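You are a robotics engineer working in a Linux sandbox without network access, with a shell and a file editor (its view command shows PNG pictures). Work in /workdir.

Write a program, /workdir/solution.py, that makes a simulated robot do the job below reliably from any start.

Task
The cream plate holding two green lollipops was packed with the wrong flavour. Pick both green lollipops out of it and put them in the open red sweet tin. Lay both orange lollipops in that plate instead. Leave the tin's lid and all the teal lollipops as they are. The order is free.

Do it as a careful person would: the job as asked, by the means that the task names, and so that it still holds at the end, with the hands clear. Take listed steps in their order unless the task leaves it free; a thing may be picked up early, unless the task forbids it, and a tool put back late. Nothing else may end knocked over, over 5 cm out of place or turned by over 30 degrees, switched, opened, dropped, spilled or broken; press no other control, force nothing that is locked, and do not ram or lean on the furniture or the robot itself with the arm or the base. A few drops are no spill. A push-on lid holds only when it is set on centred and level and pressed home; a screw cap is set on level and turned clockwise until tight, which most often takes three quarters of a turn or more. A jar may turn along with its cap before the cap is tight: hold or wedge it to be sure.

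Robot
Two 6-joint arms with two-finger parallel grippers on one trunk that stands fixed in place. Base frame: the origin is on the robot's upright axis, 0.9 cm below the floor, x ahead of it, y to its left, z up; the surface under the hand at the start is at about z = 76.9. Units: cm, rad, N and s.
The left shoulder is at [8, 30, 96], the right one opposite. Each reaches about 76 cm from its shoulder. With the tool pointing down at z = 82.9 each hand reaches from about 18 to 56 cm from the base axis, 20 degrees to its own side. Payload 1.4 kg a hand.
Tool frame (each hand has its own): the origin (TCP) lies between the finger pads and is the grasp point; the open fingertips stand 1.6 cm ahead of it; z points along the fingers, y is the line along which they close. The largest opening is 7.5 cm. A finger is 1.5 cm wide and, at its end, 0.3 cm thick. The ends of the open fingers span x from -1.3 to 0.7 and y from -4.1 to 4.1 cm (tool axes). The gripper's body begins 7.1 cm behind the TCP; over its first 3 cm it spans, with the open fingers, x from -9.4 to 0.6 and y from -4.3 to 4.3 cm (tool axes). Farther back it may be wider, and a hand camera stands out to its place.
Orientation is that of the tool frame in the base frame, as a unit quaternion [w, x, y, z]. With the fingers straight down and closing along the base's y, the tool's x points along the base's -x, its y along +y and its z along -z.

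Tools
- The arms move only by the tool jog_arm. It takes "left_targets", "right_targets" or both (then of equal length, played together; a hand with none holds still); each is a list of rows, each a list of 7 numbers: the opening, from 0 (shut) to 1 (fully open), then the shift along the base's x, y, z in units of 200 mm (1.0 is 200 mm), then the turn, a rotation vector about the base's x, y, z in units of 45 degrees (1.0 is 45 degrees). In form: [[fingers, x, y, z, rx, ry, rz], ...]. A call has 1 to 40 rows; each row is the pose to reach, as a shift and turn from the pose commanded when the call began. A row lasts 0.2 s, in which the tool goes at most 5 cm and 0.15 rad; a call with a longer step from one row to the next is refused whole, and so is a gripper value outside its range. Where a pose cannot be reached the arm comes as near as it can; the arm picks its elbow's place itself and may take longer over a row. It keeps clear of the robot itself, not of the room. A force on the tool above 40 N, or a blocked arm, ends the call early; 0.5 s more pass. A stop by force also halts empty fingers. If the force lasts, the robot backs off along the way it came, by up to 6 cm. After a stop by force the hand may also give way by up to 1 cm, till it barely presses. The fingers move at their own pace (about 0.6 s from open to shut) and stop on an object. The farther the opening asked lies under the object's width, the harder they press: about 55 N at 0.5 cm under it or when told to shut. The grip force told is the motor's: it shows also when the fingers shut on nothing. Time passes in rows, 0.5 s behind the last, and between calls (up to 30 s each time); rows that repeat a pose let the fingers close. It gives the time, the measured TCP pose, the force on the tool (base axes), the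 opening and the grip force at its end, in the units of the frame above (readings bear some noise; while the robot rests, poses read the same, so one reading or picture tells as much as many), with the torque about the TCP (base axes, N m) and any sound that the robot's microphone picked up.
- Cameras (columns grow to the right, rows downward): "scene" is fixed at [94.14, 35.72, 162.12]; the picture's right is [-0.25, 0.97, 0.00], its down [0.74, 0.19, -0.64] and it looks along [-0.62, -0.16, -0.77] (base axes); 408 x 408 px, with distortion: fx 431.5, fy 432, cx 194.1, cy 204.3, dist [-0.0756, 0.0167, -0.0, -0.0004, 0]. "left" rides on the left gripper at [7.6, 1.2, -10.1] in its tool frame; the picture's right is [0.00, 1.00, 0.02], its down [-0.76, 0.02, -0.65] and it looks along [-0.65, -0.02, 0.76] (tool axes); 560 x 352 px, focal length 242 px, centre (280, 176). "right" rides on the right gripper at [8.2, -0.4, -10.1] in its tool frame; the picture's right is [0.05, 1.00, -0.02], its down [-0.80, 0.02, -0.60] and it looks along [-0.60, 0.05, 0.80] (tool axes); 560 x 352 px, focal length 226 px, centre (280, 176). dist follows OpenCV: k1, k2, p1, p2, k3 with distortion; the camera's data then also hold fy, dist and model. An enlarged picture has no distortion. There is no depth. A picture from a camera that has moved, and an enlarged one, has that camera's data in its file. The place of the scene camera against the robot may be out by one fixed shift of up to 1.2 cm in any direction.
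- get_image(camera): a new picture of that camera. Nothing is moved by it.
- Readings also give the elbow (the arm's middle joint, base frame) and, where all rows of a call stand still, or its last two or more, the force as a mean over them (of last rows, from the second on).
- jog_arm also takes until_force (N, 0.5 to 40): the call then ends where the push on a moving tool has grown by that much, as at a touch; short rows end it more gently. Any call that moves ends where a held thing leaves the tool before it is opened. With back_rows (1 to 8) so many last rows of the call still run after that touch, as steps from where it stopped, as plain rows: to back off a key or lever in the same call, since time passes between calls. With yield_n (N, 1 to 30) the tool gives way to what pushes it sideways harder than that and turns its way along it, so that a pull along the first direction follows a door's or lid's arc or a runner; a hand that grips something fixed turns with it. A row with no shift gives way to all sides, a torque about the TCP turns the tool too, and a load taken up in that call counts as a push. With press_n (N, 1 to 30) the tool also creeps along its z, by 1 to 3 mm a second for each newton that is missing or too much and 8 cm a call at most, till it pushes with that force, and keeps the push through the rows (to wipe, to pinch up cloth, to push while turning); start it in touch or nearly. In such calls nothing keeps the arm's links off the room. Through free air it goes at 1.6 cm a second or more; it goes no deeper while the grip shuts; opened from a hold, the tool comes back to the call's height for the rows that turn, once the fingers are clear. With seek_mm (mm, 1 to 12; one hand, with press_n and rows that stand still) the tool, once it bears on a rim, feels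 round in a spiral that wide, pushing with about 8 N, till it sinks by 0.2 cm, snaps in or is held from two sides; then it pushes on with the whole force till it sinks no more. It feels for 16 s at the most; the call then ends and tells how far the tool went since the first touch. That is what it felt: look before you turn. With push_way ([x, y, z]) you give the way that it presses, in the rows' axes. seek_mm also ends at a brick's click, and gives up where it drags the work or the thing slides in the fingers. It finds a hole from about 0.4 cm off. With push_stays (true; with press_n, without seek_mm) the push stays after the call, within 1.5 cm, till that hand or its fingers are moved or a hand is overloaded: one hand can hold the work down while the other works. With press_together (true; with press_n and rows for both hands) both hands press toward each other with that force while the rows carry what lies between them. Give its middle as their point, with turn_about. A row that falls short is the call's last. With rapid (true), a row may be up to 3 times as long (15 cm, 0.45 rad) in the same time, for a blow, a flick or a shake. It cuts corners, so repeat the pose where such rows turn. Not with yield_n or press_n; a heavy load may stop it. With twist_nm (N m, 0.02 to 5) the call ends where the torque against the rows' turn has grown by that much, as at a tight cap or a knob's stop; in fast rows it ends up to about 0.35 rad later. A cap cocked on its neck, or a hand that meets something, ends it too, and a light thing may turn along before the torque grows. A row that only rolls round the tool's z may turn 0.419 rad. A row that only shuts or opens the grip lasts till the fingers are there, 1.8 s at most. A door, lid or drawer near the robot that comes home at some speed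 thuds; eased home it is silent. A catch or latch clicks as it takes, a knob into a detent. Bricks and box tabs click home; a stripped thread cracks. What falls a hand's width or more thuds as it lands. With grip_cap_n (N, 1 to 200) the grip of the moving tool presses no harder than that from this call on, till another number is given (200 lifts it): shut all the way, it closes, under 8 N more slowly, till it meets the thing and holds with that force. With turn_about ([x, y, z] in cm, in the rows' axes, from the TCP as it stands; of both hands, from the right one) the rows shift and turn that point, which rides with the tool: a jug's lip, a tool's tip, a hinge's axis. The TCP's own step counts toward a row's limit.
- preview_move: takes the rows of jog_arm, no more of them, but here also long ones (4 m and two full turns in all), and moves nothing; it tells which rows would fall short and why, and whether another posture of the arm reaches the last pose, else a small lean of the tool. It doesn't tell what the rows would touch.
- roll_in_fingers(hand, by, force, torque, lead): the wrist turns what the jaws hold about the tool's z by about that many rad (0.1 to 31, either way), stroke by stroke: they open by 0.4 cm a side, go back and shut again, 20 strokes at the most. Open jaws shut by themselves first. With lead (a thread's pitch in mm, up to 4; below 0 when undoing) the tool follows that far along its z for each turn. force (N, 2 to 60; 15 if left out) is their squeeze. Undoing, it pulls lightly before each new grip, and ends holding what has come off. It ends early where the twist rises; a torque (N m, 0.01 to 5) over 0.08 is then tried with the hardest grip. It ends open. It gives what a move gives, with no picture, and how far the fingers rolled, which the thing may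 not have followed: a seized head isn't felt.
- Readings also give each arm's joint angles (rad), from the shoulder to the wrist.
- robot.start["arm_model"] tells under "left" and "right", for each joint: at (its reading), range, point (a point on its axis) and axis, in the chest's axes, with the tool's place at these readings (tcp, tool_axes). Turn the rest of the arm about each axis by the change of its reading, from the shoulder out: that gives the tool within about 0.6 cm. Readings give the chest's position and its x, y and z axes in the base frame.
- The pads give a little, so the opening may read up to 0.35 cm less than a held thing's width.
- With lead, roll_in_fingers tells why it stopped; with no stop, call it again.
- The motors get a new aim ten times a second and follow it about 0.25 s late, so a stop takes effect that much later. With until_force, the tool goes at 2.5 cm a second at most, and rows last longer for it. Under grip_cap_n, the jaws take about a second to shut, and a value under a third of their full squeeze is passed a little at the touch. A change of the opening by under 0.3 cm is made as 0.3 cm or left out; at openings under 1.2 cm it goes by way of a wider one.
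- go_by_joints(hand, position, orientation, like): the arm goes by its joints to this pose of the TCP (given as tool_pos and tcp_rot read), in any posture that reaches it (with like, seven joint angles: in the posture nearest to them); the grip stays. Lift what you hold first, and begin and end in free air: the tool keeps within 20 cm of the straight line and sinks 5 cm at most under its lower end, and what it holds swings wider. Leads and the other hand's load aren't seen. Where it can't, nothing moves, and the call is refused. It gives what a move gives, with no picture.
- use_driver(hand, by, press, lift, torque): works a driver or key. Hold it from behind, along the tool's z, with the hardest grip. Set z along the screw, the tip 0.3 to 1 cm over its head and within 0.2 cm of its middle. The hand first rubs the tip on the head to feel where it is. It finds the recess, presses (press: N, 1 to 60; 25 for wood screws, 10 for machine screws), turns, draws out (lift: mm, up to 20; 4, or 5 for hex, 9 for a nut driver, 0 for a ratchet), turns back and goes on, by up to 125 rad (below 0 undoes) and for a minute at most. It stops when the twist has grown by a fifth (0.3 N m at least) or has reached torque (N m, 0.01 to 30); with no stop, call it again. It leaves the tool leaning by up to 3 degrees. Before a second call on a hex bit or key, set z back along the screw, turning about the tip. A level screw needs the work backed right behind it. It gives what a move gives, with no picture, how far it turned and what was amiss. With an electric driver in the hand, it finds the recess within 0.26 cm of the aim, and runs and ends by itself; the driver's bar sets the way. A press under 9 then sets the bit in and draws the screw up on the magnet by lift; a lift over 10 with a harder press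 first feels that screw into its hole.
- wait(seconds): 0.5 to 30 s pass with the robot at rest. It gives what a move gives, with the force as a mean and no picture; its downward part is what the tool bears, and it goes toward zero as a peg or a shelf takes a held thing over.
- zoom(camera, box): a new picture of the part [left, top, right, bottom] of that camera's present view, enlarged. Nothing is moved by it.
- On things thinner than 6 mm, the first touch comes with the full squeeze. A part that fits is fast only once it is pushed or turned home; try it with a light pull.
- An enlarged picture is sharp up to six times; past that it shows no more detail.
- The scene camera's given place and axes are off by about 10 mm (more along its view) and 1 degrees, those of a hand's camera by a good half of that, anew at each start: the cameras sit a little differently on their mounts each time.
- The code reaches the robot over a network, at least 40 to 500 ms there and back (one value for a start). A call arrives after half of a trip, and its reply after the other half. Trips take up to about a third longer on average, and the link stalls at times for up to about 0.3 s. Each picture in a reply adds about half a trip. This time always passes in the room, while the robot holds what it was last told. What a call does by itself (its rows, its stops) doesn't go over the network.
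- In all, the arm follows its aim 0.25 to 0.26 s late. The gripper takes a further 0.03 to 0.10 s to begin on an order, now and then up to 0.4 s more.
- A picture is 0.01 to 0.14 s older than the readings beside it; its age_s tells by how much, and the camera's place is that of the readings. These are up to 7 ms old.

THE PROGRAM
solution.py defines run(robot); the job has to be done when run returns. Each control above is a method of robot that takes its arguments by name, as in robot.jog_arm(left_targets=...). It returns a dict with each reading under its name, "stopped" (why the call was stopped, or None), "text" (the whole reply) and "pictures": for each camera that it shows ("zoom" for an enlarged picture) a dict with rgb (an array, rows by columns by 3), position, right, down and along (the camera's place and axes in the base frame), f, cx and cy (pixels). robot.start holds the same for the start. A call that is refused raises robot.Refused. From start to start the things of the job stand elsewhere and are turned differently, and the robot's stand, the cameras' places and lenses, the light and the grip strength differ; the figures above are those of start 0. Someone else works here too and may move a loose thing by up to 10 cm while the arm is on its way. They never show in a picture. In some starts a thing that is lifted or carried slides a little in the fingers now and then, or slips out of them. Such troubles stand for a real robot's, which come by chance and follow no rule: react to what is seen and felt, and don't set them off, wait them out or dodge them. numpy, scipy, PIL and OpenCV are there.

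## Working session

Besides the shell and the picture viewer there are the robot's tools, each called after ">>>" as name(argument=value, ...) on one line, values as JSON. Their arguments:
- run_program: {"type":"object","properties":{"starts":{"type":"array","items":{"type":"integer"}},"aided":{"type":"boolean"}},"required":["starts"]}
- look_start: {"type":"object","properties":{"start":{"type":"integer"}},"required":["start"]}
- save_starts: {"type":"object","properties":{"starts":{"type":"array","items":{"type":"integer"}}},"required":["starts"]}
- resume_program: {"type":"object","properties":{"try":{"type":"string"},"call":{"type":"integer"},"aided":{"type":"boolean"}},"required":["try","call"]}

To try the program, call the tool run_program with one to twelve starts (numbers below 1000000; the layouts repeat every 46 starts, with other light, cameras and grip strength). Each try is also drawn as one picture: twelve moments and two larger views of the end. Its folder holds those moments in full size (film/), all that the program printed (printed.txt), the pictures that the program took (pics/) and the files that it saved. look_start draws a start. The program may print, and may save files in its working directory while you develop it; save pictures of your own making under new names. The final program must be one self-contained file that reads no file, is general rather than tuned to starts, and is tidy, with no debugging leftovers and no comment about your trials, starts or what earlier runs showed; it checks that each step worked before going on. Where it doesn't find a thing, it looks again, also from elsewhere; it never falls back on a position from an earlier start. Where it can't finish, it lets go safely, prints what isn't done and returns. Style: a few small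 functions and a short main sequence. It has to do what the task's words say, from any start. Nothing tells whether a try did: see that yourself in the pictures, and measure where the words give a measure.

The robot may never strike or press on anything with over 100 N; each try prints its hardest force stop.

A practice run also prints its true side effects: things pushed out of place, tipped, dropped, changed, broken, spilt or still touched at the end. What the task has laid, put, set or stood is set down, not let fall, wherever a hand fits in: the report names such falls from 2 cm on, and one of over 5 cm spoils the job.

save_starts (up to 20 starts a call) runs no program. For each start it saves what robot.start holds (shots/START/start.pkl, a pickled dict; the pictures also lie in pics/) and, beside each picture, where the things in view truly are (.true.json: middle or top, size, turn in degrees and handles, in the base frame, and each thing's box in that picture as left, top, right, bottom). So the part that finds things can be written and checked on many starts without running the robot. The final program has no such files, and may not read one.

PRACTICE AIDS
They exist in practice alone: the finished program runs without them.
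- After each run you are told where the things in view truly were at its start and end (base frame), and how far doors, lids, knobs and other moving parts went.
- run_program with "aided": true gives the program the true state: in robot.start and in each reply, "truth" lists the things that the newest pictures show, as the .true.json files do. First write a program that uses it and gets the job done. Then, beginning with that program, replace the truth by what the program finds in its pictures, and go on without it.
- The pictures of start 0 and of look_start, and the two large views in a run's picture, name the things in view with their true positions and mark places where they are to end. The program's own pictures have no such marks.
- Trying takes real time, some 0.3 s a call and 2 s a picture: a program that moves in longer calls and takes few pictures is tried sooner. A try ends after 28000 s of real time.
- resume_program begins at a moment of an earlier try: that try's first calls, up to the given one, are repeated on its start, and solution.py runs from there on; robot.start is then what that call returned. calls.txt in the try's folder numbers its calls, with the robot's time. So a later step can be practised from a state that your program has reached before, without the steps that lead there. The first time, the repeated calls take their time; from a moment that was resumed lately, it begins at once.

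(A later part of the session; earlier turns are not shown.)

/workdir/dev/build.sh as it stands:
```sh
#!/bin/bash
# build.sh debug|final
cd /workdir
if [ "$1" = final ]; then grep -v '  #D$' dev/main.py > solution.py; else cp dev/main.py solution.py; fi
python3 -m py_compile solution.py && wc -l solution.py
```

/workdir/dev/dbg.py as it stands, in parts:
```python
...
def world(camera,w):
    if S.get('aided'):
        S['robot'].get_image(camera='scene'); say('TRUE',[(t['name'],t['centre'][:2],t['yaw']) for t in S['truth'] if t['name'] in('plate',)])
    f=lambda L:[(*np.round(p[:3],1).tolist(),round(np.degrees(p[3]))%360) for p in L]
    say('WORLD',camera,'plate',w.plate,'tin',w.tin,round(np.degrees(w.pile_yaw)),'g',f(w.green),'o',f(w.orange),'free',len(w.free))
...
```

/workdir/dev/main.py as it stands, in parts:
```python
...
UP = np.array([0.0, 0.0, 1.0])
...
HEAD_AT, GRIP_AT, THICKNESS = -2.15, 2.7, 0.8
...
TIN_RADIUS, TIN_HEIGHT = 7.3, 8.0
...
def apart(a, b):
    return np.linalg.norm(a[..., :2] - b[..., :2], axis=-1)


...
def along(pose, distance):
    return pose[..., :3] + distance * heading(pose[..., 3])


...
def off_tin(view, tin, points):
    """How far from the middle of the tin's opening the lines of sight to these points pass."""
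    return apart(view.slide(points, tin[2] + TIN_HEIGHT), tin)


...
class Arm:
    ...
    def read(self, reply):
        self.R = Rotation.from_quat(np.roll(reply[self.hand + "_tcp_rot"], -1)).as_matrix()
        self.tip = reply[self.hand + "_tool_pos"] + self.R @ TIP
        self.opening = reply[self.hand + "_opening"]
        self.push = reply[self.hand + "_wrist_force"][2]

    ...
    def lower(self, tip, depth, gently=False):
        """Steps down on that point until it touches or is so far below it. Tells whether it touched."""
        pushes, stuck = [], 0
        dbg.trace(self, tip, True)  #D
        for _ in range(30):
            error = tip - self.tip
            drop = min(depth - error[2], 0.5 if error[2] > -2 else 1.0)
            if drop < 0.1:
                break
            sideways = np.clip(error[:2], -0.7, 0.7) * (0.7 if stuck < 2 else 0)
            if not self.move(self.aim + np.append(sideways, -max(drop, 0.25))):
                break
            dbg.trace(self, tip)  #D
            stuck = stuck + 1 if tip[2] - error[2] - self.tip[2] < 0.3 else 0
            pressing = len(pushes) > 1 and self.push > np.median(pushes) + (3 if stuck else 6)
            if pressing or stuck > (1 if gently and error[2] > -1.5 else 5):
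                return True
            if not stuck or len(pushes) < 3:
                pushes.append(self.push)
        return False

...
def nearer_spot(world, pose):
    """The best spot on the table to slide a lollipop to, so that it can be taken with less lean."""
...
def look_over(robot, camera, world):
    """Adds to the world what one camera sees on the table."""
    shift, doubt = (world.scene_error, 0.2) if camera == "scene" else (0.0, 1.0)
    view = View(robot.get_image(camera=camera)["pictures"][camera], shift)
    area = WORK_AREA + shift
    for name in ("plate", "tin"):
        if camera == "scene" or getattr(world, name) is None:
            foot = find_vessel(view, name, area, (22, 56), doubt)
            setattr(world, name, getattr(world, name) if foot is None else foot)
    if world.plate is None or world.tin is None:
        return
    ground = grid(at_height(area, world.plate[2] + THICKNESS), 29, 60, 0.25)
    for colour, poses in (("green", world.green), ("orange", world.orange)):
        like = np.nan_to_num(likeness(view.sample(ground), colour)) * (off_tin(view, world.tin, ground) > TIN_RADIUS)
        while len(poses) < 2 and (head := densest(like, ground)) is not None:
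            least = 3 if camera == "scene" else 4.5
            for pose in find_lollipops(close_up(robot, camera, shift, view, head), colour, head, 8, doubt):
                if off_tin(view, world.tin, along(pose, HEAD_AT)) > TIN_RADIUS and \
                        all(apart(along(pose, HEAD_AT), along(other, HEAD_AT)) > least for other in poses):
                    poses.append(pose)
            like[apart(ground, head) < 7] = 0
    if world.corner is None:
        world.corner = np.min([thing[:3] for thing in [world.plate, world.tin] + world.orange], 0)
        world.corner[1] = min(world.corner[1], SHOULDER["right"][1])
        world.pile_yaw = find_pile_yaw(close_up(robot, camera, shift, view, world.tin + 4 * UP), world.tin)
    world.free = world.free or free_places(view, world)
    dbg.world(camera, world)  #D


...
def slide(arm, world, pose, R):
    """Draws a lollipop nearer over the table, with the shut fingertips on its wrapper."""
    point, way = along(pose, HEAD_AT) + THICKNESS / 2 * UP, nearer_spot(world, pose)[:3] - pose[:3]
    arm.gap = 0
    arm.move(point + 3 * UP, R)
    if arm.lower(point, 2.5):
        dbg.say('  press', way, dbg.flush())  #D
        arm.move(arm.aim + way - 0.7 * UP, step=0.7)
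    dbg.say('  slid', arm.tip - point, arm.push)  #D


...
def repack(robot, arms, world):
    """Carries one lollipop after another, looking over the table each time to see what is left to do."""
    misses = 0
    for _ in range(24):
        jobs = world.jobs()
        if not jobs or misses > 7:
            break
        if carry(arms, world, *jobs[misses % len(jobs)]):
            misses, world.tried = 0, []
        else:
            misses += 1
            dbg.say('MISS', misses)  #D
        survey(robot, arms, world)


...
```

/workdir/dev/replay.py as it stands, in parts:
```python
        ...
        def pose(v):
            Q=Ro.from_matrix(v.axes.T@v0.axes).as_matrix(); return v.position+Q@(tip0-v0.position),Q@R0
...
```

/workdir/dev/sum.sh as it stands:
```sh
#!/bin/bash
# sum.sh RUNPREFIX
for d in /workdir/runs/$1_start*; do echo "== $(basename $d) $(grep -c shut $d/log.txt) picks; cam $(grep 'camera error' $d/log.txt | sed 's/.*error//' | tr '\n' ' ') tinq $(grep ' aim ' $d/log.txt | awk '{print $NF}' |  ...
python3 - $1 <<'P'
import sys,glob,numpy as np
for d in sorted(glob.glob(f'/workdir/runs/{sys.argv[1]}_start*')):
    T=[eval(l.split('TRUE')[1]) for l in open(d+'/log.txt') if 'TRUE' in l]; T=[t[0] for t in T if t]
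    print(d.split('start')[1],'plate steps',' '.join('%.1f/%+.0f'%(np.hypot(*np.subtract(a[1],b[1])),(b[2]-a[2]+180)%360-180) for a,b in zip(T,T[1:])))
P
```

```bash
cd /workdir && python3 - <<'E'
s=open('dev/main.py').read()
def rep(a,b):
    global s
    assert s.count(a)==1,(s.count(a),a)
    s=s.replace(a,b)
rep('''    """Draws a lollipop nearer over the table, with the shut fingertips on its wrapper."""
    point, way = along(pose, HEAD_AT) + THICKNESS / 2 * UP, nearer_spot(world, pose)[:3] - pose[:3]
''','''    """Draws a lollipop nearer over the table, with the shut fingertips on the far half of its wrapper."""
    way = nearer_spot(world, pose)[:3] - pose[:3]
    point = along(pose, HEAD_AT) - way / 6 + THICKNESS / 2 * UP
''')
open('dev/main.py','w').write(s)
E
dev/build.sh debug
```

```text
961 solution.py
```

>>> run_program(starts=[168,164,26,12,16,18,21,23], aided=true)

```text
start 168: the program ran to its end; ended at 548 s after 494 calls; force stops 0; side effects: none; picture: runs/031_start168/film.png
truly, at the start (base frame, cm): lollipop middle [63.1, 1.4, 76.9], turned -27.0 degrees; tin top [60.3, 23.9, 76.2], turned -93.0 degrees; lollipop middle [61.1, -3.4, 76.9], turned -22.0 degrees; lollipop middle [51.9, -19.8, 76.2], turned 59.0 degrees; plate middle [60.7, -0.4, 77.5], turned -112.0 degrees; lollipop middle [69.1, -23.6, 76.2], turned -16.0 degrees; sweet tin middle [60.3, 23.9, 79.8], turned -93.0 degrees; lollipop middle [60.5, 25.2, 79.8], turned 137.0 degrees; lollipop middle [60.5, 22.5, 79.0], turned -138.0 degrees; lollipop middle [60.1, 24.6, 78.2], turned 157.0 degrees; lollipop middle [60.1, 23.1, 77.4], turned -158.0 degrees
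truly, at the end (base frame, cm): lollipop middle [60.2, 23.9, 81.4], turned -177.0 degrees; lollipop middle [60.1, 23.5, 80.6], turned -167.0 degrees; lollipop middle [61.0, -1.1, 76.7], turned 132.0 degrees; plate middle [63.4, -0.2, 77.5], turned -114.0 degrees; lollipop middle [64.6, 2.8, 77.1], turned 165.0 degrees; lollipop gift pack middle [36.4, -69.4, 89.8], turned -50.0 degrees; lollipop gift pack middle [37.0, -69.2, 85.8], turned 135.0 degrees; lollipop gift pack middle [37.6, -68.9, 81.8], turned -55.0 degrees; lollipop gift pack middle [37.8, -68.9, 77.8], turned 135.0 degrees; sweet tin middle [60.3, 23.9, 79.8], turned -93.0 degrees
Done.
t 545.5

start 164: the program ran to its end; ended at 290 s after 262 calls; force stops 0; side effects: none; picture: runs/031_start164/film.png
truly, at the start (base frame, cm): lollipop middle [55.3, -3.4, 77.1], turned -108.0 degrees; lollipop middle [50.4, -1.8, 77.1], turned -107.0 degrees; lollipop middle [46.1, -27.2, 76.4], turned 119.0 degrees; plate middle [53.3, -1.1, 77.7], turned 162.0 degrees; lollipop middle [71.9, -24.0, 76.4], turned -88.0 degrees; sweet tin middle [56.5, 21.3, 80.0], turned -93.0 degrees; lollipop middle [56.7, 22.6, 80.0], turned 137.0 degrees; lollipop middle [56.7, 19.8, 79.2], turned -138.0 degrees; lollipop middle [56.4, 22.0, 78.4], turned 157.0 degrees; lollipop middle [56.3, 20.4, 77.6], turned -158.0 degrees
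truly, at the end (base frame, cm): lollipop middle [55.7, 21.5, 80.8], turned 164.0 degrees; tin top [56.5, 21.3, 76.4], turned -93.0 degrees; lollipop middle [55.7, 21.3, 81.6], turned 166.0 degrees; lollipop middle [50.1, -2.6, 77.2], turned -96.0 degrees; plate middle [53.4, -1.5, 77.7], turned 163.0 degrees; lollipop middle [55.3, -3.6, 77.0], turned -120.0 degrees; lollipop gift pack middle [39.2, -68.0, 90.0], turned 16.0 degrees; lollipop gift pack middle [39.0, -67.8, 86.0], turned -159.0 degrees; lollipop gift pack middle [38.9, -67.4, 82.0], turned 11.0 degrees; lollipop gift pack middle [38.9, -67.3, 78.0], turned -159.0 degrees; sweet tin middle [56.5, 21.3, 80.0], turned -93.0 degrees; lollipop middle [57.0, 22.4, 80.0], turned 136.0 degrees; lollipop middle [57.0, 19.6, 79.2], turned -138.0 degrees; lollipop middle [56.6, 21.8, 78.4], turned 157.0 degrees; lollipop middle [56.5, 20.3, 77.6], turned -158.0 degrees; lollipop middle [56.3, 21.3, 76.8], turned 177.0 degrees
Done.
t 287.4

start 26: the program ran to its end; ended at 349 s after 315 calls; force stops 0; side effects: none; picture: runs/031_start26/film.png
truly, at the start (base frame, cm): lollipop middle [55.3, -3.4, 77.1], turned -108.0 degrees; tin top [56.5, 21.3, 76.4], turned -93.0 degrees; lollipop middle [50.4, -1.8, 77.1], turned -107.0 degrees; lollipop middle [46.1, -27.2, 76.4], turned 119.0 degrees; plate middle [53.3, -1.2, 77.7], turned 162.0 degrees; lollipop middle [71.8, -24.0, 76.4], turned -88.0 degrees; sweet tin middle [56.5, 21.3, 80.0], turned -93.0 degrees; lollipop middle [56.8, 22.6, 80.0], turned 137.0 degrees; lollipop middle [56.7, 19.8, 79.2], turned -138.0 degrees; lollipop middle [56.4, 22.0, 78.4], turned 157.0 degrees; lollipop middle [56.3, 20.4, 77.6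], turned -158.0 degrees
truly, at the end (base frame, cm): lollipop middle [56.3, 20.9, 80.8], turned -160.0 degrees; lollipop middle [55.8, 21.4, 81.6], turned 170.0 degrees; lollipop middle [51.4, -3.3, 77.1], turned -76.0 degrees; plate middle [54.4, -1.6, 77.7], turned 165.0 degrees; lollipop middle [56.6, -1.5, 76.9], turned -74.0 degrees; lollipop gift pack middle [39.1, -68.1, 90.0], turned 16.0 degrees; lollipop gift pack middle [39.0, -67.8, 86.0], turned -159.0 degrees; lollipop gift pack middle [38.9, -67.4, 82.0], turned 11.0 degrees; lollipop gift pack middle [38.9, -67.3, 78.0], turned -159.0 degrees; sweet tin middle [56.5, 21.3, 80.0], turned -93.0 degrees; lollipop middle [56.8, 22.6, 80.0], turned 137.0 degrees; lollipop middle [56.7, 19.8, 79.2], turned -138.0 degrees; lollipop middle [56.4, 22.0, 78.4], turned 157.0 degrees; lollipop middle [56.3, 20.4, 77.6], turned -158.0 degrees; lollipop middle [56.2, 21.3, 76.8], turned 177.0 degrees
Done.
t 346.1

start 12: the program ran to its end; ended at 399 s after 285 calls; force stops 0; side effects: none; picture: runs/031_start12/film.png
truly, at the start (base frame, cm): lollipop middle [57.0, 6.8, 77.3], turned -97.0 degrees; tin top [42.8, 29.6, 76.7], turned -90.0 degrees; lollipop middle [51.6, 7.0, 77.3], turned -89.0 degrees; lollipop middle [35.6, -15.6, 76.7], turned 64.0 degrees; plate middle [54.3, 8.1, 78.0], turned -174.0 degrees; lollipop middle [57.3, -21.4, 76.7], turned -70.0 degrees; lollipop gift pack middle [34.4, -60.7, 90.3], turned -62.0 degrees; lollipop gift pack middle [35.1, -60.3, 82.3], turned -67.0 degrees; lollipop gift pack middle [34.7, -60.5, 86.3], turned 123.0 degrees; lollipop gift pack middle [35.1, -60.2, 78.3], turned 123.0 degrees; sweet tin middle [42.8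, 29.6, 80.3], turned -90.0 degrees; lollipop middle [42.9, 30.9, 80.3], turned 140.0 degrees; lollipop middle [43.0, 28.2, 79.5], turned -135.0 degrees; lollipop middle [42.6, 30.3, 78.7], turned 160.0 degrees; lollipop middle [42.6, 28.7, 77.9], turned -155.0 degrees; lollipop middle [42.5, 29.6, 77.1], turned 180.0 degrees
truly, at the end (base frame, cm): lollipop middle [41.9, 29.2, 81.1], turned -169.0 degrees; lollipop middle [42.6, 29.6, 81.9], turned -170.0 degrees; lollipop middle [51.9, 9.8, 77.4], turned 62.0 degrees; plate middle [55.0, 7.9, 78.0], turned -170.0 degrees; lollipop middle [56.0, 5.5, 77.2], turned -137.0 degrees; lollipop gift pack middle [34.4, -60.7, 90.3], turned -62.0 degrees; sweet tin middle [42.8, 29.6, 80.3], turned -90.0 degrees; lollipop middle [42.9, 30.9, 80.3], turned 139.0 degrees; lollipop gift pack middle [34.7, -60.5, 86.3], turned 123.0 degrees; lollipop middle [43.0, 28.1, 79.5], turned -136.0 degrees; lollipop middle [42.6, 30.3, 78.7], turned 159.0 degrees; lollipop middle [42.6, 28.8, 77.9], turned -156.0 degrees; lollipop gift pack middle [35.1, -60.3, 82.3], turned -67.0 degrees; lollipop gift pack middle [35.1, -60.2, 78.3], turned 123.0 degrees
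Done.
t 394.2

start 16: the program ran to its end; ended at 361 s after 344 calls; force stops 0; side effects: none; picture: runs/031_start16/film.png
truly, at the start (base frame, cm): lollipop middle [48.2, -7.9, 77.5], turned 7.0 degrees; lollipop middle [48.9, -13.1, 77.6], turned 8.0 degrees; lollipop middle [37.9, -39.1, 76.9], turned 93.0 degrees; plate middle [47.1, -10.7, 78.2], turned -83.0 degrees; lollipop middle [54.5, -35.4, 76.9], turned -37.0 degrees; sweet tin middle [47.1, 10.4, 80.5], turned -95.0 degrees; lollipop middle [47.3, 11.7, 80.5], turned 135.0 degrees; lollipop middle [47.2, 8.9, 79.7], turned -140.0 degrees; lid middle [72.4, 18.8, 78.7], turned -153.0 degrees; lollipop gift pack middle [29.7, -73.4, 82.5], turned 8.0 degrees; lollipop gift pack middle [29.9, -74.1, 90.5], turned 13.0 degrees; lollipop gift pack middle [29.8, -73.8, 86.5], turned -162.0 degrees
truly, at the end (base frame, cm): lollipop middle [47.1, 10.9, 81.3], turned -180.0 degrees; lollipop middle [46.8, 10.6, 82.1], turned -179.0 degrees; lollipop middle [48.0, -9.0, 77.5], turned 137.0 degrees; plate middle [47.1, -10.3, 78.2], turned -82.0 degrees; lollipop middle [47.6, -13.3, 77.5], turned 1.0 degrees; lollipop gift pack middle [29.9, -74.1, 90.5], turned 13.0 degrees; sweet tin middle [47.1, 10.4, 80.5], turned -95.0 degrees; lollipop middle [47.4, 12.0, 80.5], turned 142.0 degrees; lollipop gift pack middle [29.8, -73.8, 86.5], turned -162.0 degrees; lollipop middle [47.4, 9.1, 79.7], turned -140.0 degrees; lollipop middle [47.0, 11.3, 78.9], turned 155.0 degrees; lollipop gift pack middle [29.7, -73.4, 82.5], turned 8.0 degrees; lollipop middle [46.9, 9.7, 78.1], turned -160.0 degrees; lollipop middle [46.8, 10.5, 77.3], turned 175.0 degrees; lollipop gift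 pack middle [29.7, -73.3, 78.5], turned -162.0 degrees
Done.
t 357.7

start 18: the program ran to its end; ended at 489 s after 366 calls; force stops 0; side effects: none; picture: runs/031_start18/film.png
truly, at the start (base frame, cm): lollipop middle [53.0, -7.8, 76.6], turned -89.0 degrees; tin top [47.2, 18.2, 76.0], turned -88.0 degrees; lollipop middle [47.8, -7.9, 76.6], turned -88.0 degrees; lollipop middle [43.6, -30.5, 76.0], turned 139.0 degrees; plate middle [50.4, -6.3, 77.3], turned -179.0 degrees; lollipop middle [56.7, -29.6, 76.0], turned -37.0 degrees; lollipop middle [47.3, 19.5, 79.6], turned 142.0 degrees; sweet tin middle [47.2, 18.2, 79.6], turned -88.0 degrees; lollipop middle [47.6, 16.7, 78.8], turned -133.0 degrees; lollipop middle [47.0, 18.9, 78.0], turned 162.0 degrees; lollipop middle [47.1, 17.3, 77.2], turned -153.0 degrees; lollipop middle [46.9, 18.2, 76.4], turned -178.0 degrees
truly, at the end (base frame, cm): lollipop middle [46.7, 18.2, 80.3], turned -168.0 degrees; lollipop middle [46.5, 17.8, 81.1], turned -168.0 degrees; lollipop middle [52.2, -5.8, 76.5], turned -42.0 degrees; plate middle [51.0, -6.7, 77.3], turned -176.0 degrees; lollipop middle [50.7, -10.2, 76.6], turned -6.0 degrees; lollipop gift pack middle [41.0, -60.3, 89.6], turned 40.0 degrees; lollipop gift pack middle [40.8, -60.1, 85.6], turned -135.0 degrees; lollipop gift pack middle [40.5, -59.8, 81.6], turned 35.0 degrees; sweet tin middle [47.2, 18.2, 79.6], turned -88.0 degrees; lollipop middle [47.4, 19.5, 79.6], turned 142.0 degrees; lollipop gift pack middle [40.5, -59.7, 77.6], turned -135.0 degrees; lollipop middle [47.6, 16.7, 78.8], turned -133.0 degrees; lollipop middle [47.0, 18.9, 78.0], turned 162.0 degrees; lollipop middle [47.1, 17.3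, 77.2], turned -153.0 degrees; lollipop middle [46.9, 18.2, 76.4], turned -178.0 degrees
Done.
t 485.2

start 21: the program ran to its end; ended at 320 s after 227 calls; force stops 0; side effects: none; picture: runs/031_start21/film.png
truly, at the start (base frame, cm): lollipop middle [43.9, 18.4, 76.6], turned 165.0 degrees; tin top [41.9, 45.6, 76.0], turned -84.0 degrees; lollipop middle [46.3, 23.4, 76.5], turned 160.0 degrees; lollipop middle [41.8, 1.4, 76.0], turned 49.0 degrees; plate middle [46.0, 20.5, 77.3], turned 76.0 degrees; lollipop middle [60.0, 1.9, 76.0], turned 43.0 degrees; lollipop gift pack middle [44.0, -54.5, 89.6], turned -23.0 degrees; lollipop gift pack middle [44.1, -54.2, 85.6], turned 162.0 degrees; lollipop gift pack middle [44.2, -53.8, 81.6], turned -28.0 degrees; lollipop gift pack middle [44.2, -53.8, 77.6], turned 162.0 degrees; lollipop middle [41.9, 46.9, 79.6], turned 146.0 degrees; sweet tin middle [41.9, 45.6, 79.6], turned -84.0 degrees; lollipop middle [42.3, 44.1, 78.8], turned -129.0 degrees; lollipop middle [41.6, 46.2, 78.0], turned 166.0 degrees; lollipop middle [41.8, 44.7, 77.2], turned -149.0 degrees; lollipop middle [41.5, 45.5, 76.4], turned -174.0 degrees
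truly, at the end (base frame, cm): lollipop middle [41.5, 45.6, 80.3], turned -168.0 degrees; lollipop middle [41.3, 45.6, 81.1], turned -168.0 degrees; lollipop middle [47.3, 19.8, 76.4], turned 66.0 degrees; plate middle [45.9, 20.5, 77.3], turned 75.0 degrees; lollipop middle [47.0, 22.3, 76.8], turned -26.0 degrees; lollipop gift pack middle [44.0, -54.5, 89.6], turned -23.0 degrees; sweet tin middle [41.9, 45.6, 79.6], turned -84.0 degrees; lollipop middle [41.9, 46.9, 79.5], turned 146.0 degrees; lollipop gift pack middle [44.1, -54.2, 85.6], turned 162.0 degrees; lollipop middle [42.3, 44.1, 78.7], turned -129.0 degrees; lollipop gift pack middle [44.2, -53.8, 81.6], turned -28.0 degrees; lollipop gift pack middle [44.2, -53.8, 77.6], turned 162.0 degrees
Done.
t 315.8

start 23: the program ran to its end; ended at 417 s after 314 calls; force stops 0; side effects: none; picture: runs/031_start23/film.png
truly, at the start (base frame, cm): lollipop middle [50.8, -17.1, 76.2], turned -3.0 degrees; tin top [50.5, 4.3, 75.5], turned -96.0 degrees; lollipop middle [50.6, -22.4, 76.2], turned -2.0 degrees; lollipop middle [42.7, -49.3, 75.5], turned -75.0 degrees; plate middle [49.2, -19.7, 76.8], turned -93.0 degrees; lollipop middle [53.4, -36.2, 75.5], turned -165.0 degrees; sweet tin middle [50.5, 4.3, 79.1], turned -96.0 degrees; lollipop middle [50.8, 5.6, 79.1], turned 134.0 degrees; lollipop middle [50.6, 2.8, 78.3], turned -141.0 degrees; lollipop middle [50.4, 5.0, 77.5], turned 154.0 degrees; lollipop gift pack middle [32.9, -75.6, 89.1], turned -3.0 degrees; lollipop middle [50.3, 3.4, 76.7], turned -161.0 degrees; lollipop gift pack middle [32.9, -75.3, 85.1], turned -178.0 degrees; lollipop gift pack middle [32.9, -74.8, 81.1], turned -8.0 degrees
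truly, at the end (base frame, cm): lollipop middle [50.3, 4.3, 80.7], turned -169.0 degrees; tin top [50.6, 4.3, 75.5], turned -96.0 degrees; lollipop middle [50.6, 4.5, 79.9], turned 178.0 degrees; lollipop middle [49.0, -23.5, 76.1], turned -4.0 degrees; plate middle [49.2, -20.5, 76.8], turned -96.0 degrees; lollipop middle [50.7, -18.8, 76.0], turned 134.0 degrees; lollipop gift pack middle [32.9, -75.6, 89.1], turned -3.0 degrees; lollipop gift pack middle [32.9, -75.3, 85.1], turned -178.0 degrees; lollipop gift pack middle [32.9, -74.8, 81.1], turned -8.0 degrees
Done.
t 412.5
```

```bash
cd /workdir && dev/sum.sh 031; grep -hE "WORLD|plan|press|slid|MISS" runs/031_start168/log.txt | cut -c1-200;  grep -hE "WORLD|press|slid" runs/031_start26/log.txt runs/031_start164/log.txt | sed 's/plate.* o /o /' | cut -c1-200
```

```text
== 031_start12 5 picks; cam  [ 0.54 -0.41  0.33]  [-0.03 -0.08  0.75]  tinq 0.94 pale 0.97  [ 1.32 -0.03  5.  ]  [1.82 0.37 5.8 ] 
== 031_start16 7 picks; cam  [-0.6  -0.19 -0.28]  [ 0.12 -0.45  0.04]  tinq 0.88 pale 0.87  [2.13 0.1  4.7 ]  [1.85 0.24 5.7 ] 
  216   lifted 0.0 | true-head [ 8.87  2.63 -3.37] yaw 92.0 tilt 0
  216 MISS 1
== 031_start164 4 picks; cam  [-0.26 -0.19  0.25]  [ 0.78 -0.06 -0.54]  tinq 1.11 pale 0.96  [ 1.71 -0.21  4.9 ]  [ 1.22 -0.44  5.5 ] 
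  218 MISS 1
== 031_start168 7 picks; cam  [-0.14  0.71  0.78]  [ 0.65 -0.12 -0.72]  tinq 1.34 pale 0.89  [1.79 0.08 4.8 ]  [2.05 0.11 5.7 ] 
  313 MISS 1
  404 MISS 1
  434 MISS 2
== 031_start18 7 picks; cam  [-0.4   0.83  0.9 ]  [-0.5   0.05  0.29]  tinq 0.64 pale 0.96  [1.7  0.45 5.  ]  [1.4  0.05 5.6 ] 
  409 STOPPED ['stopped in row 3 (right hand): the held thing left the tool; the commanded pose is now the measured one']
  409   lifted 0.0 | true-head [-0.59  0.55 -3.18] yaw 140.0 tilt 0
  409 MISS 1
== 031_start21 4 picks; cam  [0.34 0.47 0.73]  [-0.44 -0.27  0.23]  tinq 1.09 pale 0.93  [1.79 0.48 5.1 ]  [1.49 0.38 5.9 ] 
== 031_start23 6 picks; cam  [ 0.65 -0.25 -0.32]  [-1.1   0.49  0.51]  tinq 0.92 pale 0.92  [2.15 0.12 4.9 ]  [1.81 0.51 5.7 ] 
== 031_start26 5 picks; cam  [-0.44 -0.27  0.01]  [ 0.71  0.34 -0.58]  tinq 1.03 pale 0.91  [1.82 0.44 4.8 ]  [ 1.42 -0.07  6.1 ] 
  282 MISS 1
12 plate steps 0.5/+3 0.5/+2 0.0/+0 0.3/-1 0.0/+0
16 plate steps 0.7/+3 0.0/+0 0.1/-1 0.0/+0 0.3/-1 0.0/+0 0.0/+0
164 plate steps 0.1/+1 0.1/+0 0.3/+0 0.0/+0 0.1/+0
168 plate steps 1.1/+1 0.9/+1 0.9/-3 0.0/+0 0.0/+0 0.1/+0 0.0/+0 0.0/+0 0.0/+0 0.1/-1
18 plate steps 0.4/+1 0.3/+3 0.0/+0 0.0/+0 0.2/-1 0.0/+0 0.0/+0
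21 plate steps 0.1/-1 0.1/+0 0.0/+0 0.0/+0
23 plate steps 0.1/+0 0.6/-3 0.0/+0 0.0/+0 0.1/+0 0.0/+0
26 plate steps 0.8/+2 0.2/+1 0.0/+0 0.1/+0 0.0/+0 0.3/+0
   33 WORLD scene plate [60.87  0.01 76.1 ] tin [59.44 25.69 76.11] 185 g [(62.3, 2.5, 76.9, 333), (60.2, -2.7, 76.9, 338)] o [(69.3, -23.7, 76.9, 343), (51.4, -19.8, 77.0, 61)] free 30
   33 plan green [62.27  2.48 76.92 -0.48] ('right', 48, 'table') [ 0. 25. 30.] cost 15.3
   45 plan green [63.04  2.7  79.6   5.73] ('right', 61, 'table') [ 0. 30. 30.] cost 17.9
  122 WORLD scene plate [62.96  0.95 78.38] tin [60.57 26.15 78.36] 185 g [(60.9, -2.4, 79.3, 335), (46.6, -11.4, 79.3, 94)] o [(70.4, -23.3, 79.2, 343), (52.4, -19.4, 79.2, 61)] free 30
  122 plan green [60.88 -2.42 79.29  5.85] ('right', 47, 'table') [ 0. 25. 20.] cost 8.7
  134 plan green [61.38 -2.23 78.99 -0.54] ('right', 60, 'table') [ 0. 30. 20.] cost 9.6
  185 WORLD scene plate [64.16  1.24 77.61] tin [60.82 26.33 77.63] 185 g [(47.6, 2.7, 78.4, 61), (46.9, -11.1, 78.5, 94)] o [(70.7, -23.0, 78.5, 343), (52.7, -19.1, 78.5, 61)] free 31
  185 plan green [47.63  2.75 78.45  1.07] ('left', 136, 'tin') [180.  18.   0.] cost 0.9
  242 WORLD scene plate [64.87 -1.78 75.25] tin [60.65 23.63 75.37] 185 g [(46.7, -13.8, 76.2, 94)] o [(70.6, -25.7, 76.1, 343), (52.5, -21.8, 76.1, 61)] free 31
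  242 plan green [ 46.69 -13.82  76.16   1.63] ('left', 137, 'tin') [180.  18.  10.] cost 1.4
  287 WORLD scene plate [64.65 -1.81 75.4 ] tin [60.5  23.78 75.49] 185 g [] o [(70.4, -25.6, 76.2, 343), (52.4, -21.7, 76.3, 61)] free 31
  287 plan orange [ 70.39 -25.6   76.23  -0.29] ('right', 3, 'nearer') [  0.   0. -30.] cost 7.2
  310   press [-7.  0.  0.] 0.9/0.1/2.2 0.4/0.0/2.0 0.1/0.1/2.9 0.1/0.3/2.7 0.1/0.5/3.6 0.1/0.7/4.1 0.1/0.9/5.6
  313   slid [-3.91  0.13 -0.12] 2.1
  313 MISS 1
  320 WORLD scene plate [64.67 -0.53 76.2 ] tin [60.47 24.91 76.27] 185 g [] o [(67.0, -24.7, 77.0, 345), (52.4, -20.5, 77.1, 61)] free 30
  320 plan orange [ 52.35 -20.54  77.06   1.06] ('right', 5, 'plate') [  0.   0. -10.] cost 3.0
  327 plan orange [ 53.06 -19.05  76.6    0.95] ('right', 30, 'plate') [  0.  18. -20.] cost 3.1
  377 WORLD scene plate [64.51  0.12 76.2 ] tin [60.39 25.78 76.24] 185 g [] o [(67.0, -23.8, 77.0, 345), (62.0, 0.0, 77.1, 122)] free 31
  377 plan orange [ 66.98 -23.82  77.01  -0.26] ('right', 17, 'nearer') [  0.  10. -20.] cost 6.1
  401   press [-7.  0.  0.] 0.0/0.3/1.6 -0.0/0.2/2.7 -0.1/0.1/2.2 -0.1/0.2/2.7 -0.2/0.3/3.9 -0.3/0.6/4.1 -0.3/0.8/5.6
  404   slid [-3.29  0.21 -0.59] 3.0
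  404 MISS 1
  411 WORLD scene plate [64.99  0.06 76.53] tin [60.87 25.7  76.62] 185 g [] o [(61.8, -24.3, 77.4, 343), (62.5, -0.1, 77.5, 122)] free 31
  411 plan orange [ 61.84 -24.33  77.36  -0.29] ('right', 111, 'nearer') [180.   0.  10.] cost 5.4
  432   press [-7.  0.  0.] 2.6/0.2/0.5 1.7/0.1/1.0 1.5/0.2/1.2 0.6/0.1/1.0 0.2/0.0/2.8 0.1/0.0/2.6 0.1/0.1/4.5
  434   slid [-3.97  0.3  -0.05] 2.9
  434 MISS 2
  442 WORLD scene plate [65.67 -0.15 76.32] tin [61.57 25.49 76.4 ] 185 g [] o [(59.9, -24.4, 77.2, 341), (63.1, -0.2, 77.2, 122)] free 32
  442 plan orange [ 59.87 -24.36  77.15  -0.33] ('right', 45, 'table') [ 0. 25.  0.] cost 6.3
  496 WORLD scene plate [65.35  0.17 76.04] tin [61.26 25.8  76.14] 185 g [] o [(46.6, -3.0, 77.0, 91), (62.8, 0.1, 77.0, 122)] free 29
  496 plan orange [46.56 -3.01 76.95  1.6 ] ('left', 162, 'plate') [180.  30.   0.] cost 2.7
  546 WORLD scene plate [65.21 -0.33 75.85] tin [61.03 25.14 75.86] 185 g [] o [(65.2, 3.4, 76.7, 165), (61.8, -0.8, 76.7, 131)] free 32
   33 WORLD scene o [(46.6, -27.7, 77.1, 117), (72.5, -25.0, 77.0, 271)] free 41
   91 WORLD scene o [(45.8, -27.5, 76.9, 117), (71.7, -24.8, 76.9, 270)] free 41
  156 WORLD scene o [(45.6, -27.8, 77.2, 117), (71.6, -25.1, 77.3, 270)] free 41
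  206 WORLD scene o [(45.8, -27.5, 76.8, 117), (71.8, -24.8, 76.8, 270)] free 41
  256 WORLD scene o [(51.0, -3.4, 76.6, 282), (71.8, -24.7, 76.5, 270)] free 41
  279   press [-7.  0.  0.] 1.5/0.0/1.4 0.9/0.0/1.4 0.3/0.0/0.1 -0.0/0.0/1.7 -0.1/0.2/2.1 -0.2/0.5/2.2 -0.3/0.6/4.8
  282   slid [-4.76  0.1  -0.15] -0.1
  289 WORLD scene o [(51.1, -3.1, 76.7, 282), (67.1, -24.5, 76.7, 271)] free 41
  346 WORLD scene o [(57.0, -1.5, 76.3, 286), (51.3, -3.2, 76.3, 281)] free 41
   34 WORLD scene o [(46.0, -26.5, 76.8, 120), (71.3, -23.3, 76.7, 272)] free 38
   88 WORLD scene o [(47.2, -27.1, 76.5, 120), (72.5, -23.9, 76.5, 272)] free 38
  142 WORLD scene o [(47.2, -27.1, 76.5, 120), (72.5, -23.9, 76.4, 272)] free 38
  190 WORLD scene o [(50.6, -2.7, 76.3, 272), (71.8, -24.0, 76.3, 272)] free 38
  215   press [-7.  0.  0.] 0.3/0.2/2.0 0.2/0.0/1.6 0.1/0.4/2.8 -0.1/0.7/2.3 -0.3/1.0/4.3 -0.3/1.2/1.4 -0.5/1.4/3.8
  218   slid [-3.61 -0.01 -0.02] 1.4
  227 WORLD scene o [(50.7, -2.8, 76.4, 272), (67.3, -24.2, 76.4, 270)] free 38
  287 WORLD scene o [(49.9, -2.5, 76.1, 264), (55.4, -3.5, 76.1, 242)] free 38
```

```bash
cd /workdir && grep -nE " 35[5-8]\.[0-9]" runs/028_start168/calls.txt | cut -c1-110 | head -8
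```

```text
332:332 355.6 s jog_arm
333:333 357.0 s jog_arm
334:334 357.1 s get_image
335:335 358.6 s zoom
```

>>> resume_program(try="028_start168", call=333, aided=true)

```text
start 168: the program ran to its end; ended at 981 s after 449 calls; force stops 0; side effects: none; picture: runs/032_start168/film.png
truly, at the start (base frame, cm): lollipop middle [63.1, 1.4, 76.9], turned -27.0 degrees; tin top [60.3, 23.9, 76.2], turned -93.0 degrees; lollipop middle [61.1, -3.4, 76.9], turned -22.0 degrees; lollipop middle [51.9, -19.8, 76.2], turned 59.0 degrees; plate middle [60.7, -0.4, 77.5], turned -112.0 degrees; lollipop middle [69.1, -23.6, 76.2], turned -16.0 degrees; sweet tin middle [60.3, 23.9, 79.8], turned -93.0 degrees; lollipop middle [60.5, 25.2, 79.8], turned 137.0 degrees; lollipop middle [60.5, 22.5, 79.0], turned -138.0 degrees; lollipop middle [60.1, 24.6, 78.2], turned 157.0 degrees; lollipop middle [60.1, 23.1, 77.4], turned -158.0 degrees
truly, at the end (base frame, cm): lollipop middle [60.0, 23.9, 81.4], turned -176.0 degrees; lollipop middle [60.8, 23.8, 80.6], turned -167.0 degrees; lollipop middle [60.2, -3.1, 77.0], turned 142.0 degrees; plate middle [63.0, -0.5, 77.5], turned -115.0 degrees; lollipop middle [71.1, -22.5, 76.2], turned -14.0 degrees; lollipop gift pack middle [36.4, -69.4, 89.8], turned -50.0 degrees; lollipop gift pack middle [37.0, -69.2, 85.8], turned 135.0 degrees; lollipop gift pack middle [37.6, -68.9, 81.8], turned -55.0 degrees; lollipop gift pack middle [37.8, -68.9, 77.8], turned 135.0 degrees; sweet tin middle [60.3, 23.9, 79.8], turned -93.0 degrees
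Not done: not both green lollipops are known to be in the tin; not both orange lollipops are in the plate.
t 980.5
```

```bash
cd /workdir && grep -v TRUE runs/032_start168/log.txt | cut -c1-200 | head -70
```

```text
  366 camera error [-0.11  0.7   0.8 ]
  379 camera error [ 0.58 -0.13 -0.74]
  384 WORLD scene plate [63.1  -0.2  76.05] tin [59.4  25.69 76.12] 140 g [] o [(79.0, -21.5, 76.9, 340), (59.1, -2.3, 77.0, 140)] free 9
  389 WORLD left plate [63.1  -0.2  76.05] tin [59.4  25.69 76.12] 140 g [] o [(79.0, -21.5, 76.9, 340), (59.1, -2.3, 77.0, 140)] free 9
  401 WORLD right plate [63.1  -0.2  76.05] tin [59.4  25.69 76.12] 140 g [] o [(79.0, -21.5, 76.9, 340), (59.1, -2.3, 77.0, 140)] free 9
  410 WORLD left plate [63.1  -0.2  76.05] tin [59.4  25.69 76.12] 140 g [] o [(79.0, -21.5, 76.9, 340), (59.1, -2.3, 77.0, 140)] free 9
  418 WORLD right plate [63.1  -0.2  76.05] tin [59.4  25.69 76.12] 140 g [(69.9, 27.6, 78.8, 183)] o [(79.0, -21.5, 76.9, 340), (59.1, -2.3, 77.0, 140)] free 9
  424 plan green [69.92 27.62 78.78  3.19] ('left', 28, 'nearer') [  0.  18. -38.] cost 14.6
  432 MISS 1
  441 WORLD scene plate [63.09 -0.2  76.05] tin [59.39 25.69 76.16] 140 g [] o [(79.1, -21.5, 77.0, 340), (59.1, -2.3, 77.0, 140)] free 9
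  447 WORLD left plate [63.09 -0.2  76.05] tin [59.39 25.69 76.16] 140 g [] o [(79.1, -21.5, 77.0, 340), (59.1, -2.3, 77.0, 140)] free 9
  460 WORLD right plate [63.09 -0.2  76.05] tin [59.39 25.69 76.16] 140 g [] o [(79.1, -21.5, 77.0, 340), (59.1, -2.3, 77.0, 140)] free 9
  469 WORLD left plate [63.09 -0.2  76.05] tin [59.39 25.69 76.16] 140 g [] o [(79.1, -21.5, 77.0, 340), (59.1, -2.3, 77.0, 140)] free 9
  477 WORLD right plate [63.09 -0.2  76.05] tin [59.39 25.69 76.16] 140 g [(70.3, 28.0, 78.5, 182)] o [(79.1, -21.5, 77.0, 340), (59.1, -2.3, 77.0, 140)] free 9
  484 plan orange [ 79.06 -21.47  76.96  -0.34] ('right', 116, 'nearer') [180.   0.  55.] cost 20.4
  491   seen far [0.08 0.31 2.3 ] [-4. -5.  1.]
  493   seen close [ 0.46 -0.34 -0.1 ] [ 0. -4.  1.]
  502   press [-7.  0.  0.] 2.4/0.1/0.0 1.6/0.2/1.5 1.1/0.0/1.0 1.0/0.1/0.0 0.4/0.0/0.6 0.0/0.1/4.0 -0.0/0.2/4.7
  505   slid [-6.11  0.02 -0.95] -1.6
  505 MISS 2
  514 WORLD scene plate [63.37 -0.22 77.16] tin [59.67 25.68 77.23] 140 g [] o [(78.8, -21.5, 78.0, 341), (59.4, -2.3, 78.1, 140)] free 9
  520 WORLD left plate [63.37 -0.22 77.16] tin [59.67 25.68 77.23] 140 g [] o [(78.8, -21.5, 78.0, 341), (59.4, -2.3, 78.1, 140)] free 9
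  532 WORLD right plate [63.37 -0.22 77.16] tin [59.67 25.68 77.23] 140 g [] o [(78.8, -21.5, 78.0, 341), (59.4, -2.3, 78.1, 140)] free 9
  541 WORLD left plate [63.37 -0.22 77.16] tin [59.67 25.68 77.23] 140 g [] o [(78.8, -21.5, 78.0, 341), (59.4, -2.3, 78.1, 140)] free 9
  552 WORLD right plate [63.37 -0.22 77.16] tin [59.67 25.68 77.23] 140 g [(65.6, 23.4, 81.9, 180)] o [(78.8, -21.5, 78.0, 341), (59.4, -2.3, 78.1, 140)] free 9
  559 plan green [65.63 23.35 81.94  3.14] ('left', 148, 'tin') [180.  25. -10.] cost 17.8
  563 MISS 3
  569 WORLD scene plate [63.38 -0.21 77.15] tin [59.66 25.68 77.24] 140 g [] o [(78.8, -21.5, 78.0, 341), (59.4, -2.3, 78.1, 140)] free 9
  576 WORLD left plate [63.38 -0.21 77.15] tin [59.66 25.68 77.24] 140 g [] o [(78.8, -21.5, 78.0, 341), (59.4, -2.3, 78.1, 140)] free 9
  587 WORLD right plate [63.38 -0.21 77.15] tin [59.66 25.68 77.24] 140 g [] o [(78.8, -21.5, 78.0, 341), (59.4, -2.3, 78.1, 140)] free 9
  596 WORLD left plate [63.38 -0.21 77.15] tin [59.66 25.68 77.24] 140 g [] o [(78.8, -21.5, 78.0, 341), (59.4, -2.3, 78.1, 140)] free 9
  606 WORLD right plate [63.38 -0.21 77.15] tin [59.66 25.68 77.24] 140 g [(65.9, 23.7, 81.8, 180)] o [(78.8, -21.5, 78.0, 341), (59.4, -2.3, 78.1, 140)] free 9
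  615 plan orange [ 78.83 -21.54  78.03  -0.34] ('right', 14, 'nearer') [  0.  10. -45.] cost 19.0
  622   seen far [ 0.34 -0.15  1.11] [-4. -3. -1.]
  622 plan orange [ 79.17 -21.69  79.14  -0.4 ] ('right', 13, 'nearer') [  0.  10. -55.] cost 20.2
  625   seen far [-0.59 -0.3   0.17] [ 1. -4.  5.]
  628   seen close [-0.28  0.49 -0.49] [ 0. -3.  4.]
  638   press [-7.  0.  0.] 0.0/0.0/2.1 -0.1/0.2/0.7 -0.1/0.3/-0.3 -0.1/0.5/0.7 -0.2/0.8/4.1 -0.2/0.9/2.5 -0.2/1.0/3.2
  641   slid [-4.96  0.15 -0.52] 0.3
  641 MISS 4
  650 WORLD scene plate [63.09 -0.18 77.53] tin [59.39 25.71 77.64] 140 g [] o [(77.7, -21.5, 78.4, 341), (59.1, -2.3, 78.4, 140)] free 9
  656 WORLD left plate [63.09 -0.18 77.53] tin [59.39 25.71 77.64] 140 g [] o [(77.7, -21.5, 78.4, 341), (59.1, -2.3, 78.4, 140)] free 9
  668 WORLD right plate [63.09 -0.18 77.53] tin [59.39 25.71 77.64] 140 g [] o [(77.7, -21.5, 78.4, 341), (59.1, -2.3, 78.4, 140)] free 9
  679 WORLD left plate [63.09 -0.18 77.53] tin [59.39 25.71 77.64] 140 g [] o [(77.7, -21.5, 78.4, 341), (59.1, -2.3, 78.4, 140)] free 9
  688 WORLD right plate [63.09 -0.18 77.53] tin [59.39 25.71 77.64] 140 g [(64.8, 22.6, 82.4, 180)] o [(77.7, -21.5, 78.4, 341), (59.1, -2.3, 78.4, 140)] free 9
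  696 plan green [64.8  22.55 82.4   3.14] ('left', 68, 'nearer') [  0.  35. -30.] cost 14.8
  704 MISS 5
  713 WORLD scene plate [63.11 -0.19 77.54] tin [59.42 25.69 77.62] 140 g [] o [(77.7, -21.5, 78.4, 341), (59.1, -2.3, 78.5, 140)] free 9
  719 WORLD left plate [63.11 -0.19 77.54] tin [59.42 25.69 77.62] 140 g [] o [(77.7, -21.5, 78.4, 341), (59.1, -2.3, 78.5, 140)] free 9
  731 WORLD right plate [63.11 -0.19 77.54] tin [59.42 25.69 77.62] 140 g [] o [(77.7, -21.5, 78.4, 341), (59.1, -2.3, 78.5, 140)] free 9
  741 WORLD left plate [63.11 -0.19 77.54] tin [59.42 25.69 77.62] 140 g [] o [(77.7, -21.5, 78.4, 341), (59.1, -2.3, 78.5, 140)] free 9
  752 WORLD right plate [63.11 -0.19 77.54] tin [59.42 25.69 77.62] 140 g [(65.1, 22.9, 82.2, 180)] o [(77.7, -21.5, 78.4, 341), (59.1, -2.3, 78.5, 140)] free 9
  759 plan orange [ 77.74 -21.55  78.44   5.95] ('right', 141, 'nearer') [180.  18.  45.] cost 15.0
  767   seen far [1.01 0.53 0.57] [-4. -7.  3.]
  767 plan orange [ 78.75 -21.01  79.01  -0.4 ] ('right', 142, 'nearer') [180.  18.  55.] cost 20.9
  771   seen far [-0.59  0.22  0.21] [ 0. -6.  3.]
  773   seen close [ 0.11 -0.75 -0.36] [ 0. -6.  3.]
  785   press [-7.  0.  0.] 0.3/0.1/3.0 0.3/0.3/2.0 0.3/0.3/4.5 0.2/0.5/3.5 0.2/0.7/2.8 0.1/0.8/4.2 0.1/1.1/3.2
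  788   slid [-4.84  0.18 -0.1 ] 1.3
  788 MISS 6
  798 WORLD scene plate [63.37 -0.19 77.77] tin [59.66 25.69 77.86] 140 g [] o [(74.5, -22.4, 78.6, 344), (59.4, -2.3, 78.7, 140)] free 9
  804 WORLD left plate [63.37 -0.19 77.77] tin [59.66 25.69 77.86] 140 g [] o [(74.5, -22.4, 78.6, 344), (59.4, -2.3, 78.7, 140)] free 9
  816 WORLD right plate [63.37 -0.19 77.77] tin [59.66 25.69 77.86] 140 g [] o [(74.5, -22.4, 78.6, 344), (59.4, -2.3, 78.7, 140)] free 9
  827 WORLD left plate [63.37 -0.19 77.77] tin [59.66 25.69 77.86] 140 g [] o [(74.5, -22.4, 78.6, 344), (59.4, -2.3, 78.7, 140)] free 9
  837 WORLD right plate [63.37 -0.19 77.77] tin [59.66 25.69 77.86] 140 g [(65.0, 22.7, 82.3, 180)] o [(74.5, -22.4, 78.6, 344), (59.4, -2.3, 78.7, 140)] free 9
  845 plan green [64.95 22.72 82.29  3.14] ('left', 162, 'tin') [180.  30.   0.] cost 18.8
  849 MISS 7
  855 WORLD scene plate [63.37 -0.19 77.77] tin [59.69 25.7  77.85] 140 g [] o [(74.5, -22.4, 78.6, 344), (59.4, -2.3, 78.7, 140)] free 9
  861 WORLD left plate [63.37 -0.19 77.77] tin [59.69 25.7  77.85] 140 g [] o [(74.5, -22.4, 78.6, 344), (59.4, -2.3, 78.7, 140)] free 9
  873 WORLD right plate [63.37 -0.19 77.77] tin [59.69 25.7  77.85] 140 g [] o [(74.5, -22.4, 78.6, 344), (59.4, -2.3, 78.7, 140)] free 9
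```

View /workdir/runs/032_start168/film.png

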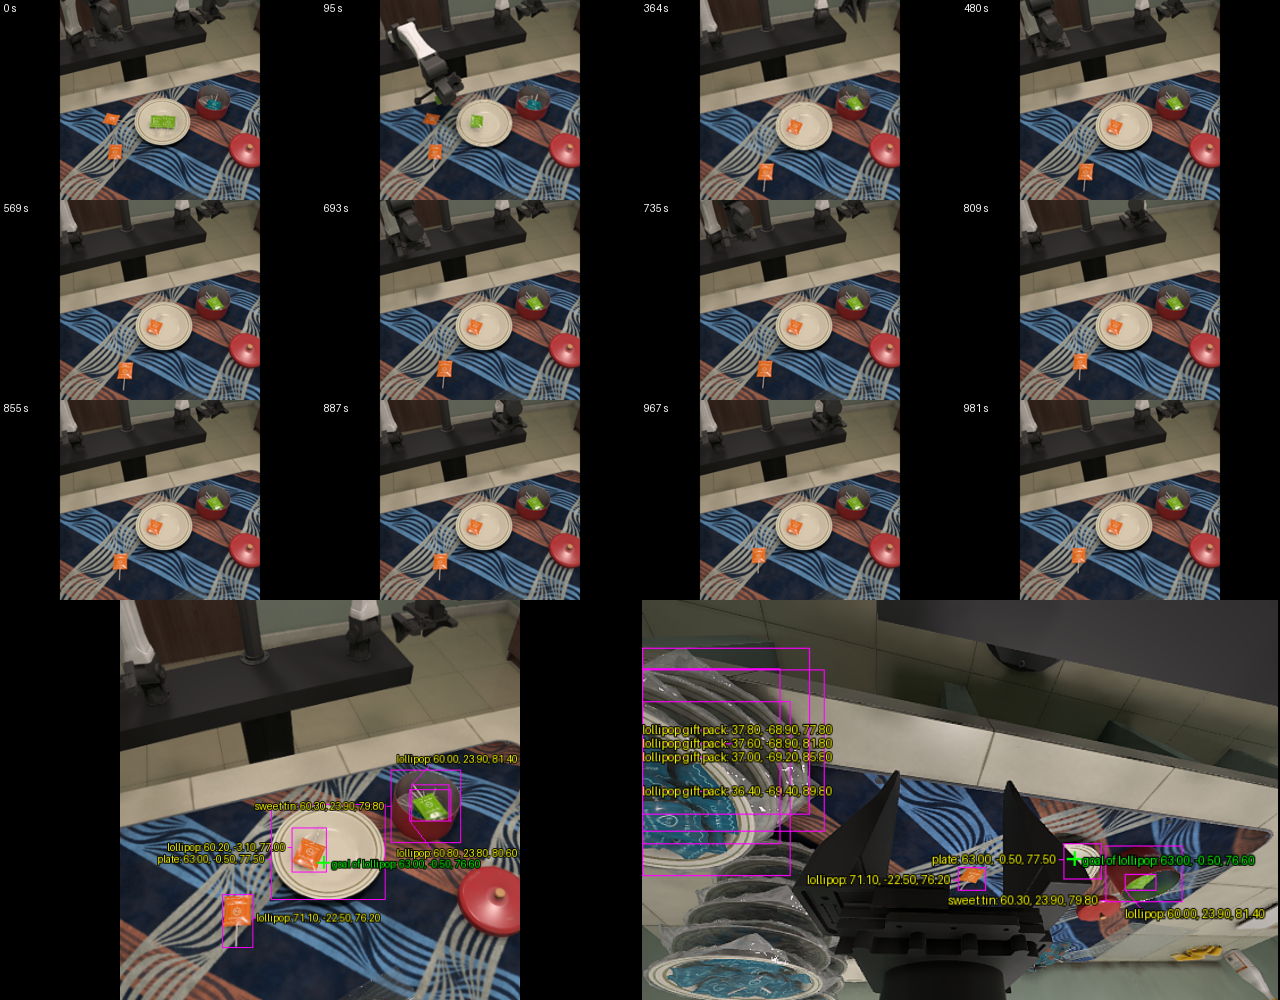

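```bash
cd /workdir && python3 - <<'E'
s=open('dev/main.py').read()
def rep(a,b):
    global s
    assert s.count(a)==1,(s.count(a),a)
    s=s.replace(a,b)
rep('''    shift, doubt = (world.scene_error, 0.2) if camera == "scene" else (0.0, 1.0)
''','''    shift, doubt, slack = (world.scene_error, 0.2, 0.0) if camera == "scene" else (0.0, 1.0, 4.0)
''')
rep('''            least = 3 if camera == "scene" else 4.5
''','')
rep('''                if off_tin(view, world.tin, along(pose, HEAD_AT)) > TIN_RADIUS and \\
                        all(apart(along(pose, HEAD_AT), along(other, HEAD_AT)) > least for other in poses):
''','''                if off_tin(view, world.tin, along(pose, HEAD_AT)) > TIN_RADIUS + slack and \\
                        all(apart(along(pose, HEAD_AT), along(other, HEAD_AT)) > 3 + slack / 3 for other in poses):
''')
rep('''    for _ in range(24):
        jobs = world.jobs()
        if not jobs or misses > 7:''','''    for _ in range(30):
        jobs = world.jobs()
        if not jobs or misses > 10:''')
open('dev/main.py','w').write(s)
E
dev/build.sh debug
```

```text
960 solution.py
```

>>> resume_program(try="028_start168", call=333, aided=true)

```text
start 168: the program ran to its end; ended at 1282 s after 684 calls; force stops 0; side effects: none; picture: runs/033_start168/film.png
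truly, at the start (base frame, cm): lollipop middle [63.1, 1.4, 76.9], turned -27.0 degrees; tin top [60.3, 23.9, 76.2], turned -93.0 degrees; lollipop middle [61.1, -3.4, 76.9], turned -22.0 degrees; lollipop middle [51.9, -19.8, 76.2], turned 59.0 degrees; plate middle [60.7, -0.4, 77.5], turned -112.0 degrees; lollipop middle [69.1, -23.6, 76.2], turned -16.0 degrees; sweet tin middle [60.3, 23.9, 79.8], turned -93.0 degrees; lollipop middle [60.5, 25.2, 79.8], turned 137.0 degrees; lollipop middle [60.5, 22.5, 79.0], turned -138.0 degrees; lollipop middle [60.1, 24.6, 78.2], turned 157.0 degrees; lollipop middle [60.1, 23.1, 77.4], turned -158.0 degrees
truly, at the end (base frame, cm): lollipop middle [60.0, 23.9, 81.4], turned -176.0 degrees; lollipop middle [60.8, 23.8, 80.6], turned -167.0 degrees; lollipop middle [60.2, -3.1, 77.0], turned 142.0 degrees; plate middle [63.0, -0.5, 77.5], turned -115.0 degrees; lollipop middle [57.9, -23.1, 76.2], turned -27.0 degrees; lollipop gift pack middle [36.4, -69.4, 89.8], turned -50.0 degrees; lollipop gift pack middle [37.0, -69.2, 85.8], turned 135.0 degrees; lollipop gift pack middle [37.6, -68.9, 81.8], turned -55.0 degrees; lollipop gift pack middle [37.8, -68.9, 77.8], turned 135.0 degrees; sweet tin middle [60.3, 23.9, 79.8], turned -93.0 degrees
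Not done: not both green lollipops are known to be in the tin; not both orange lollipops are in the plate.
t 1282.2
```

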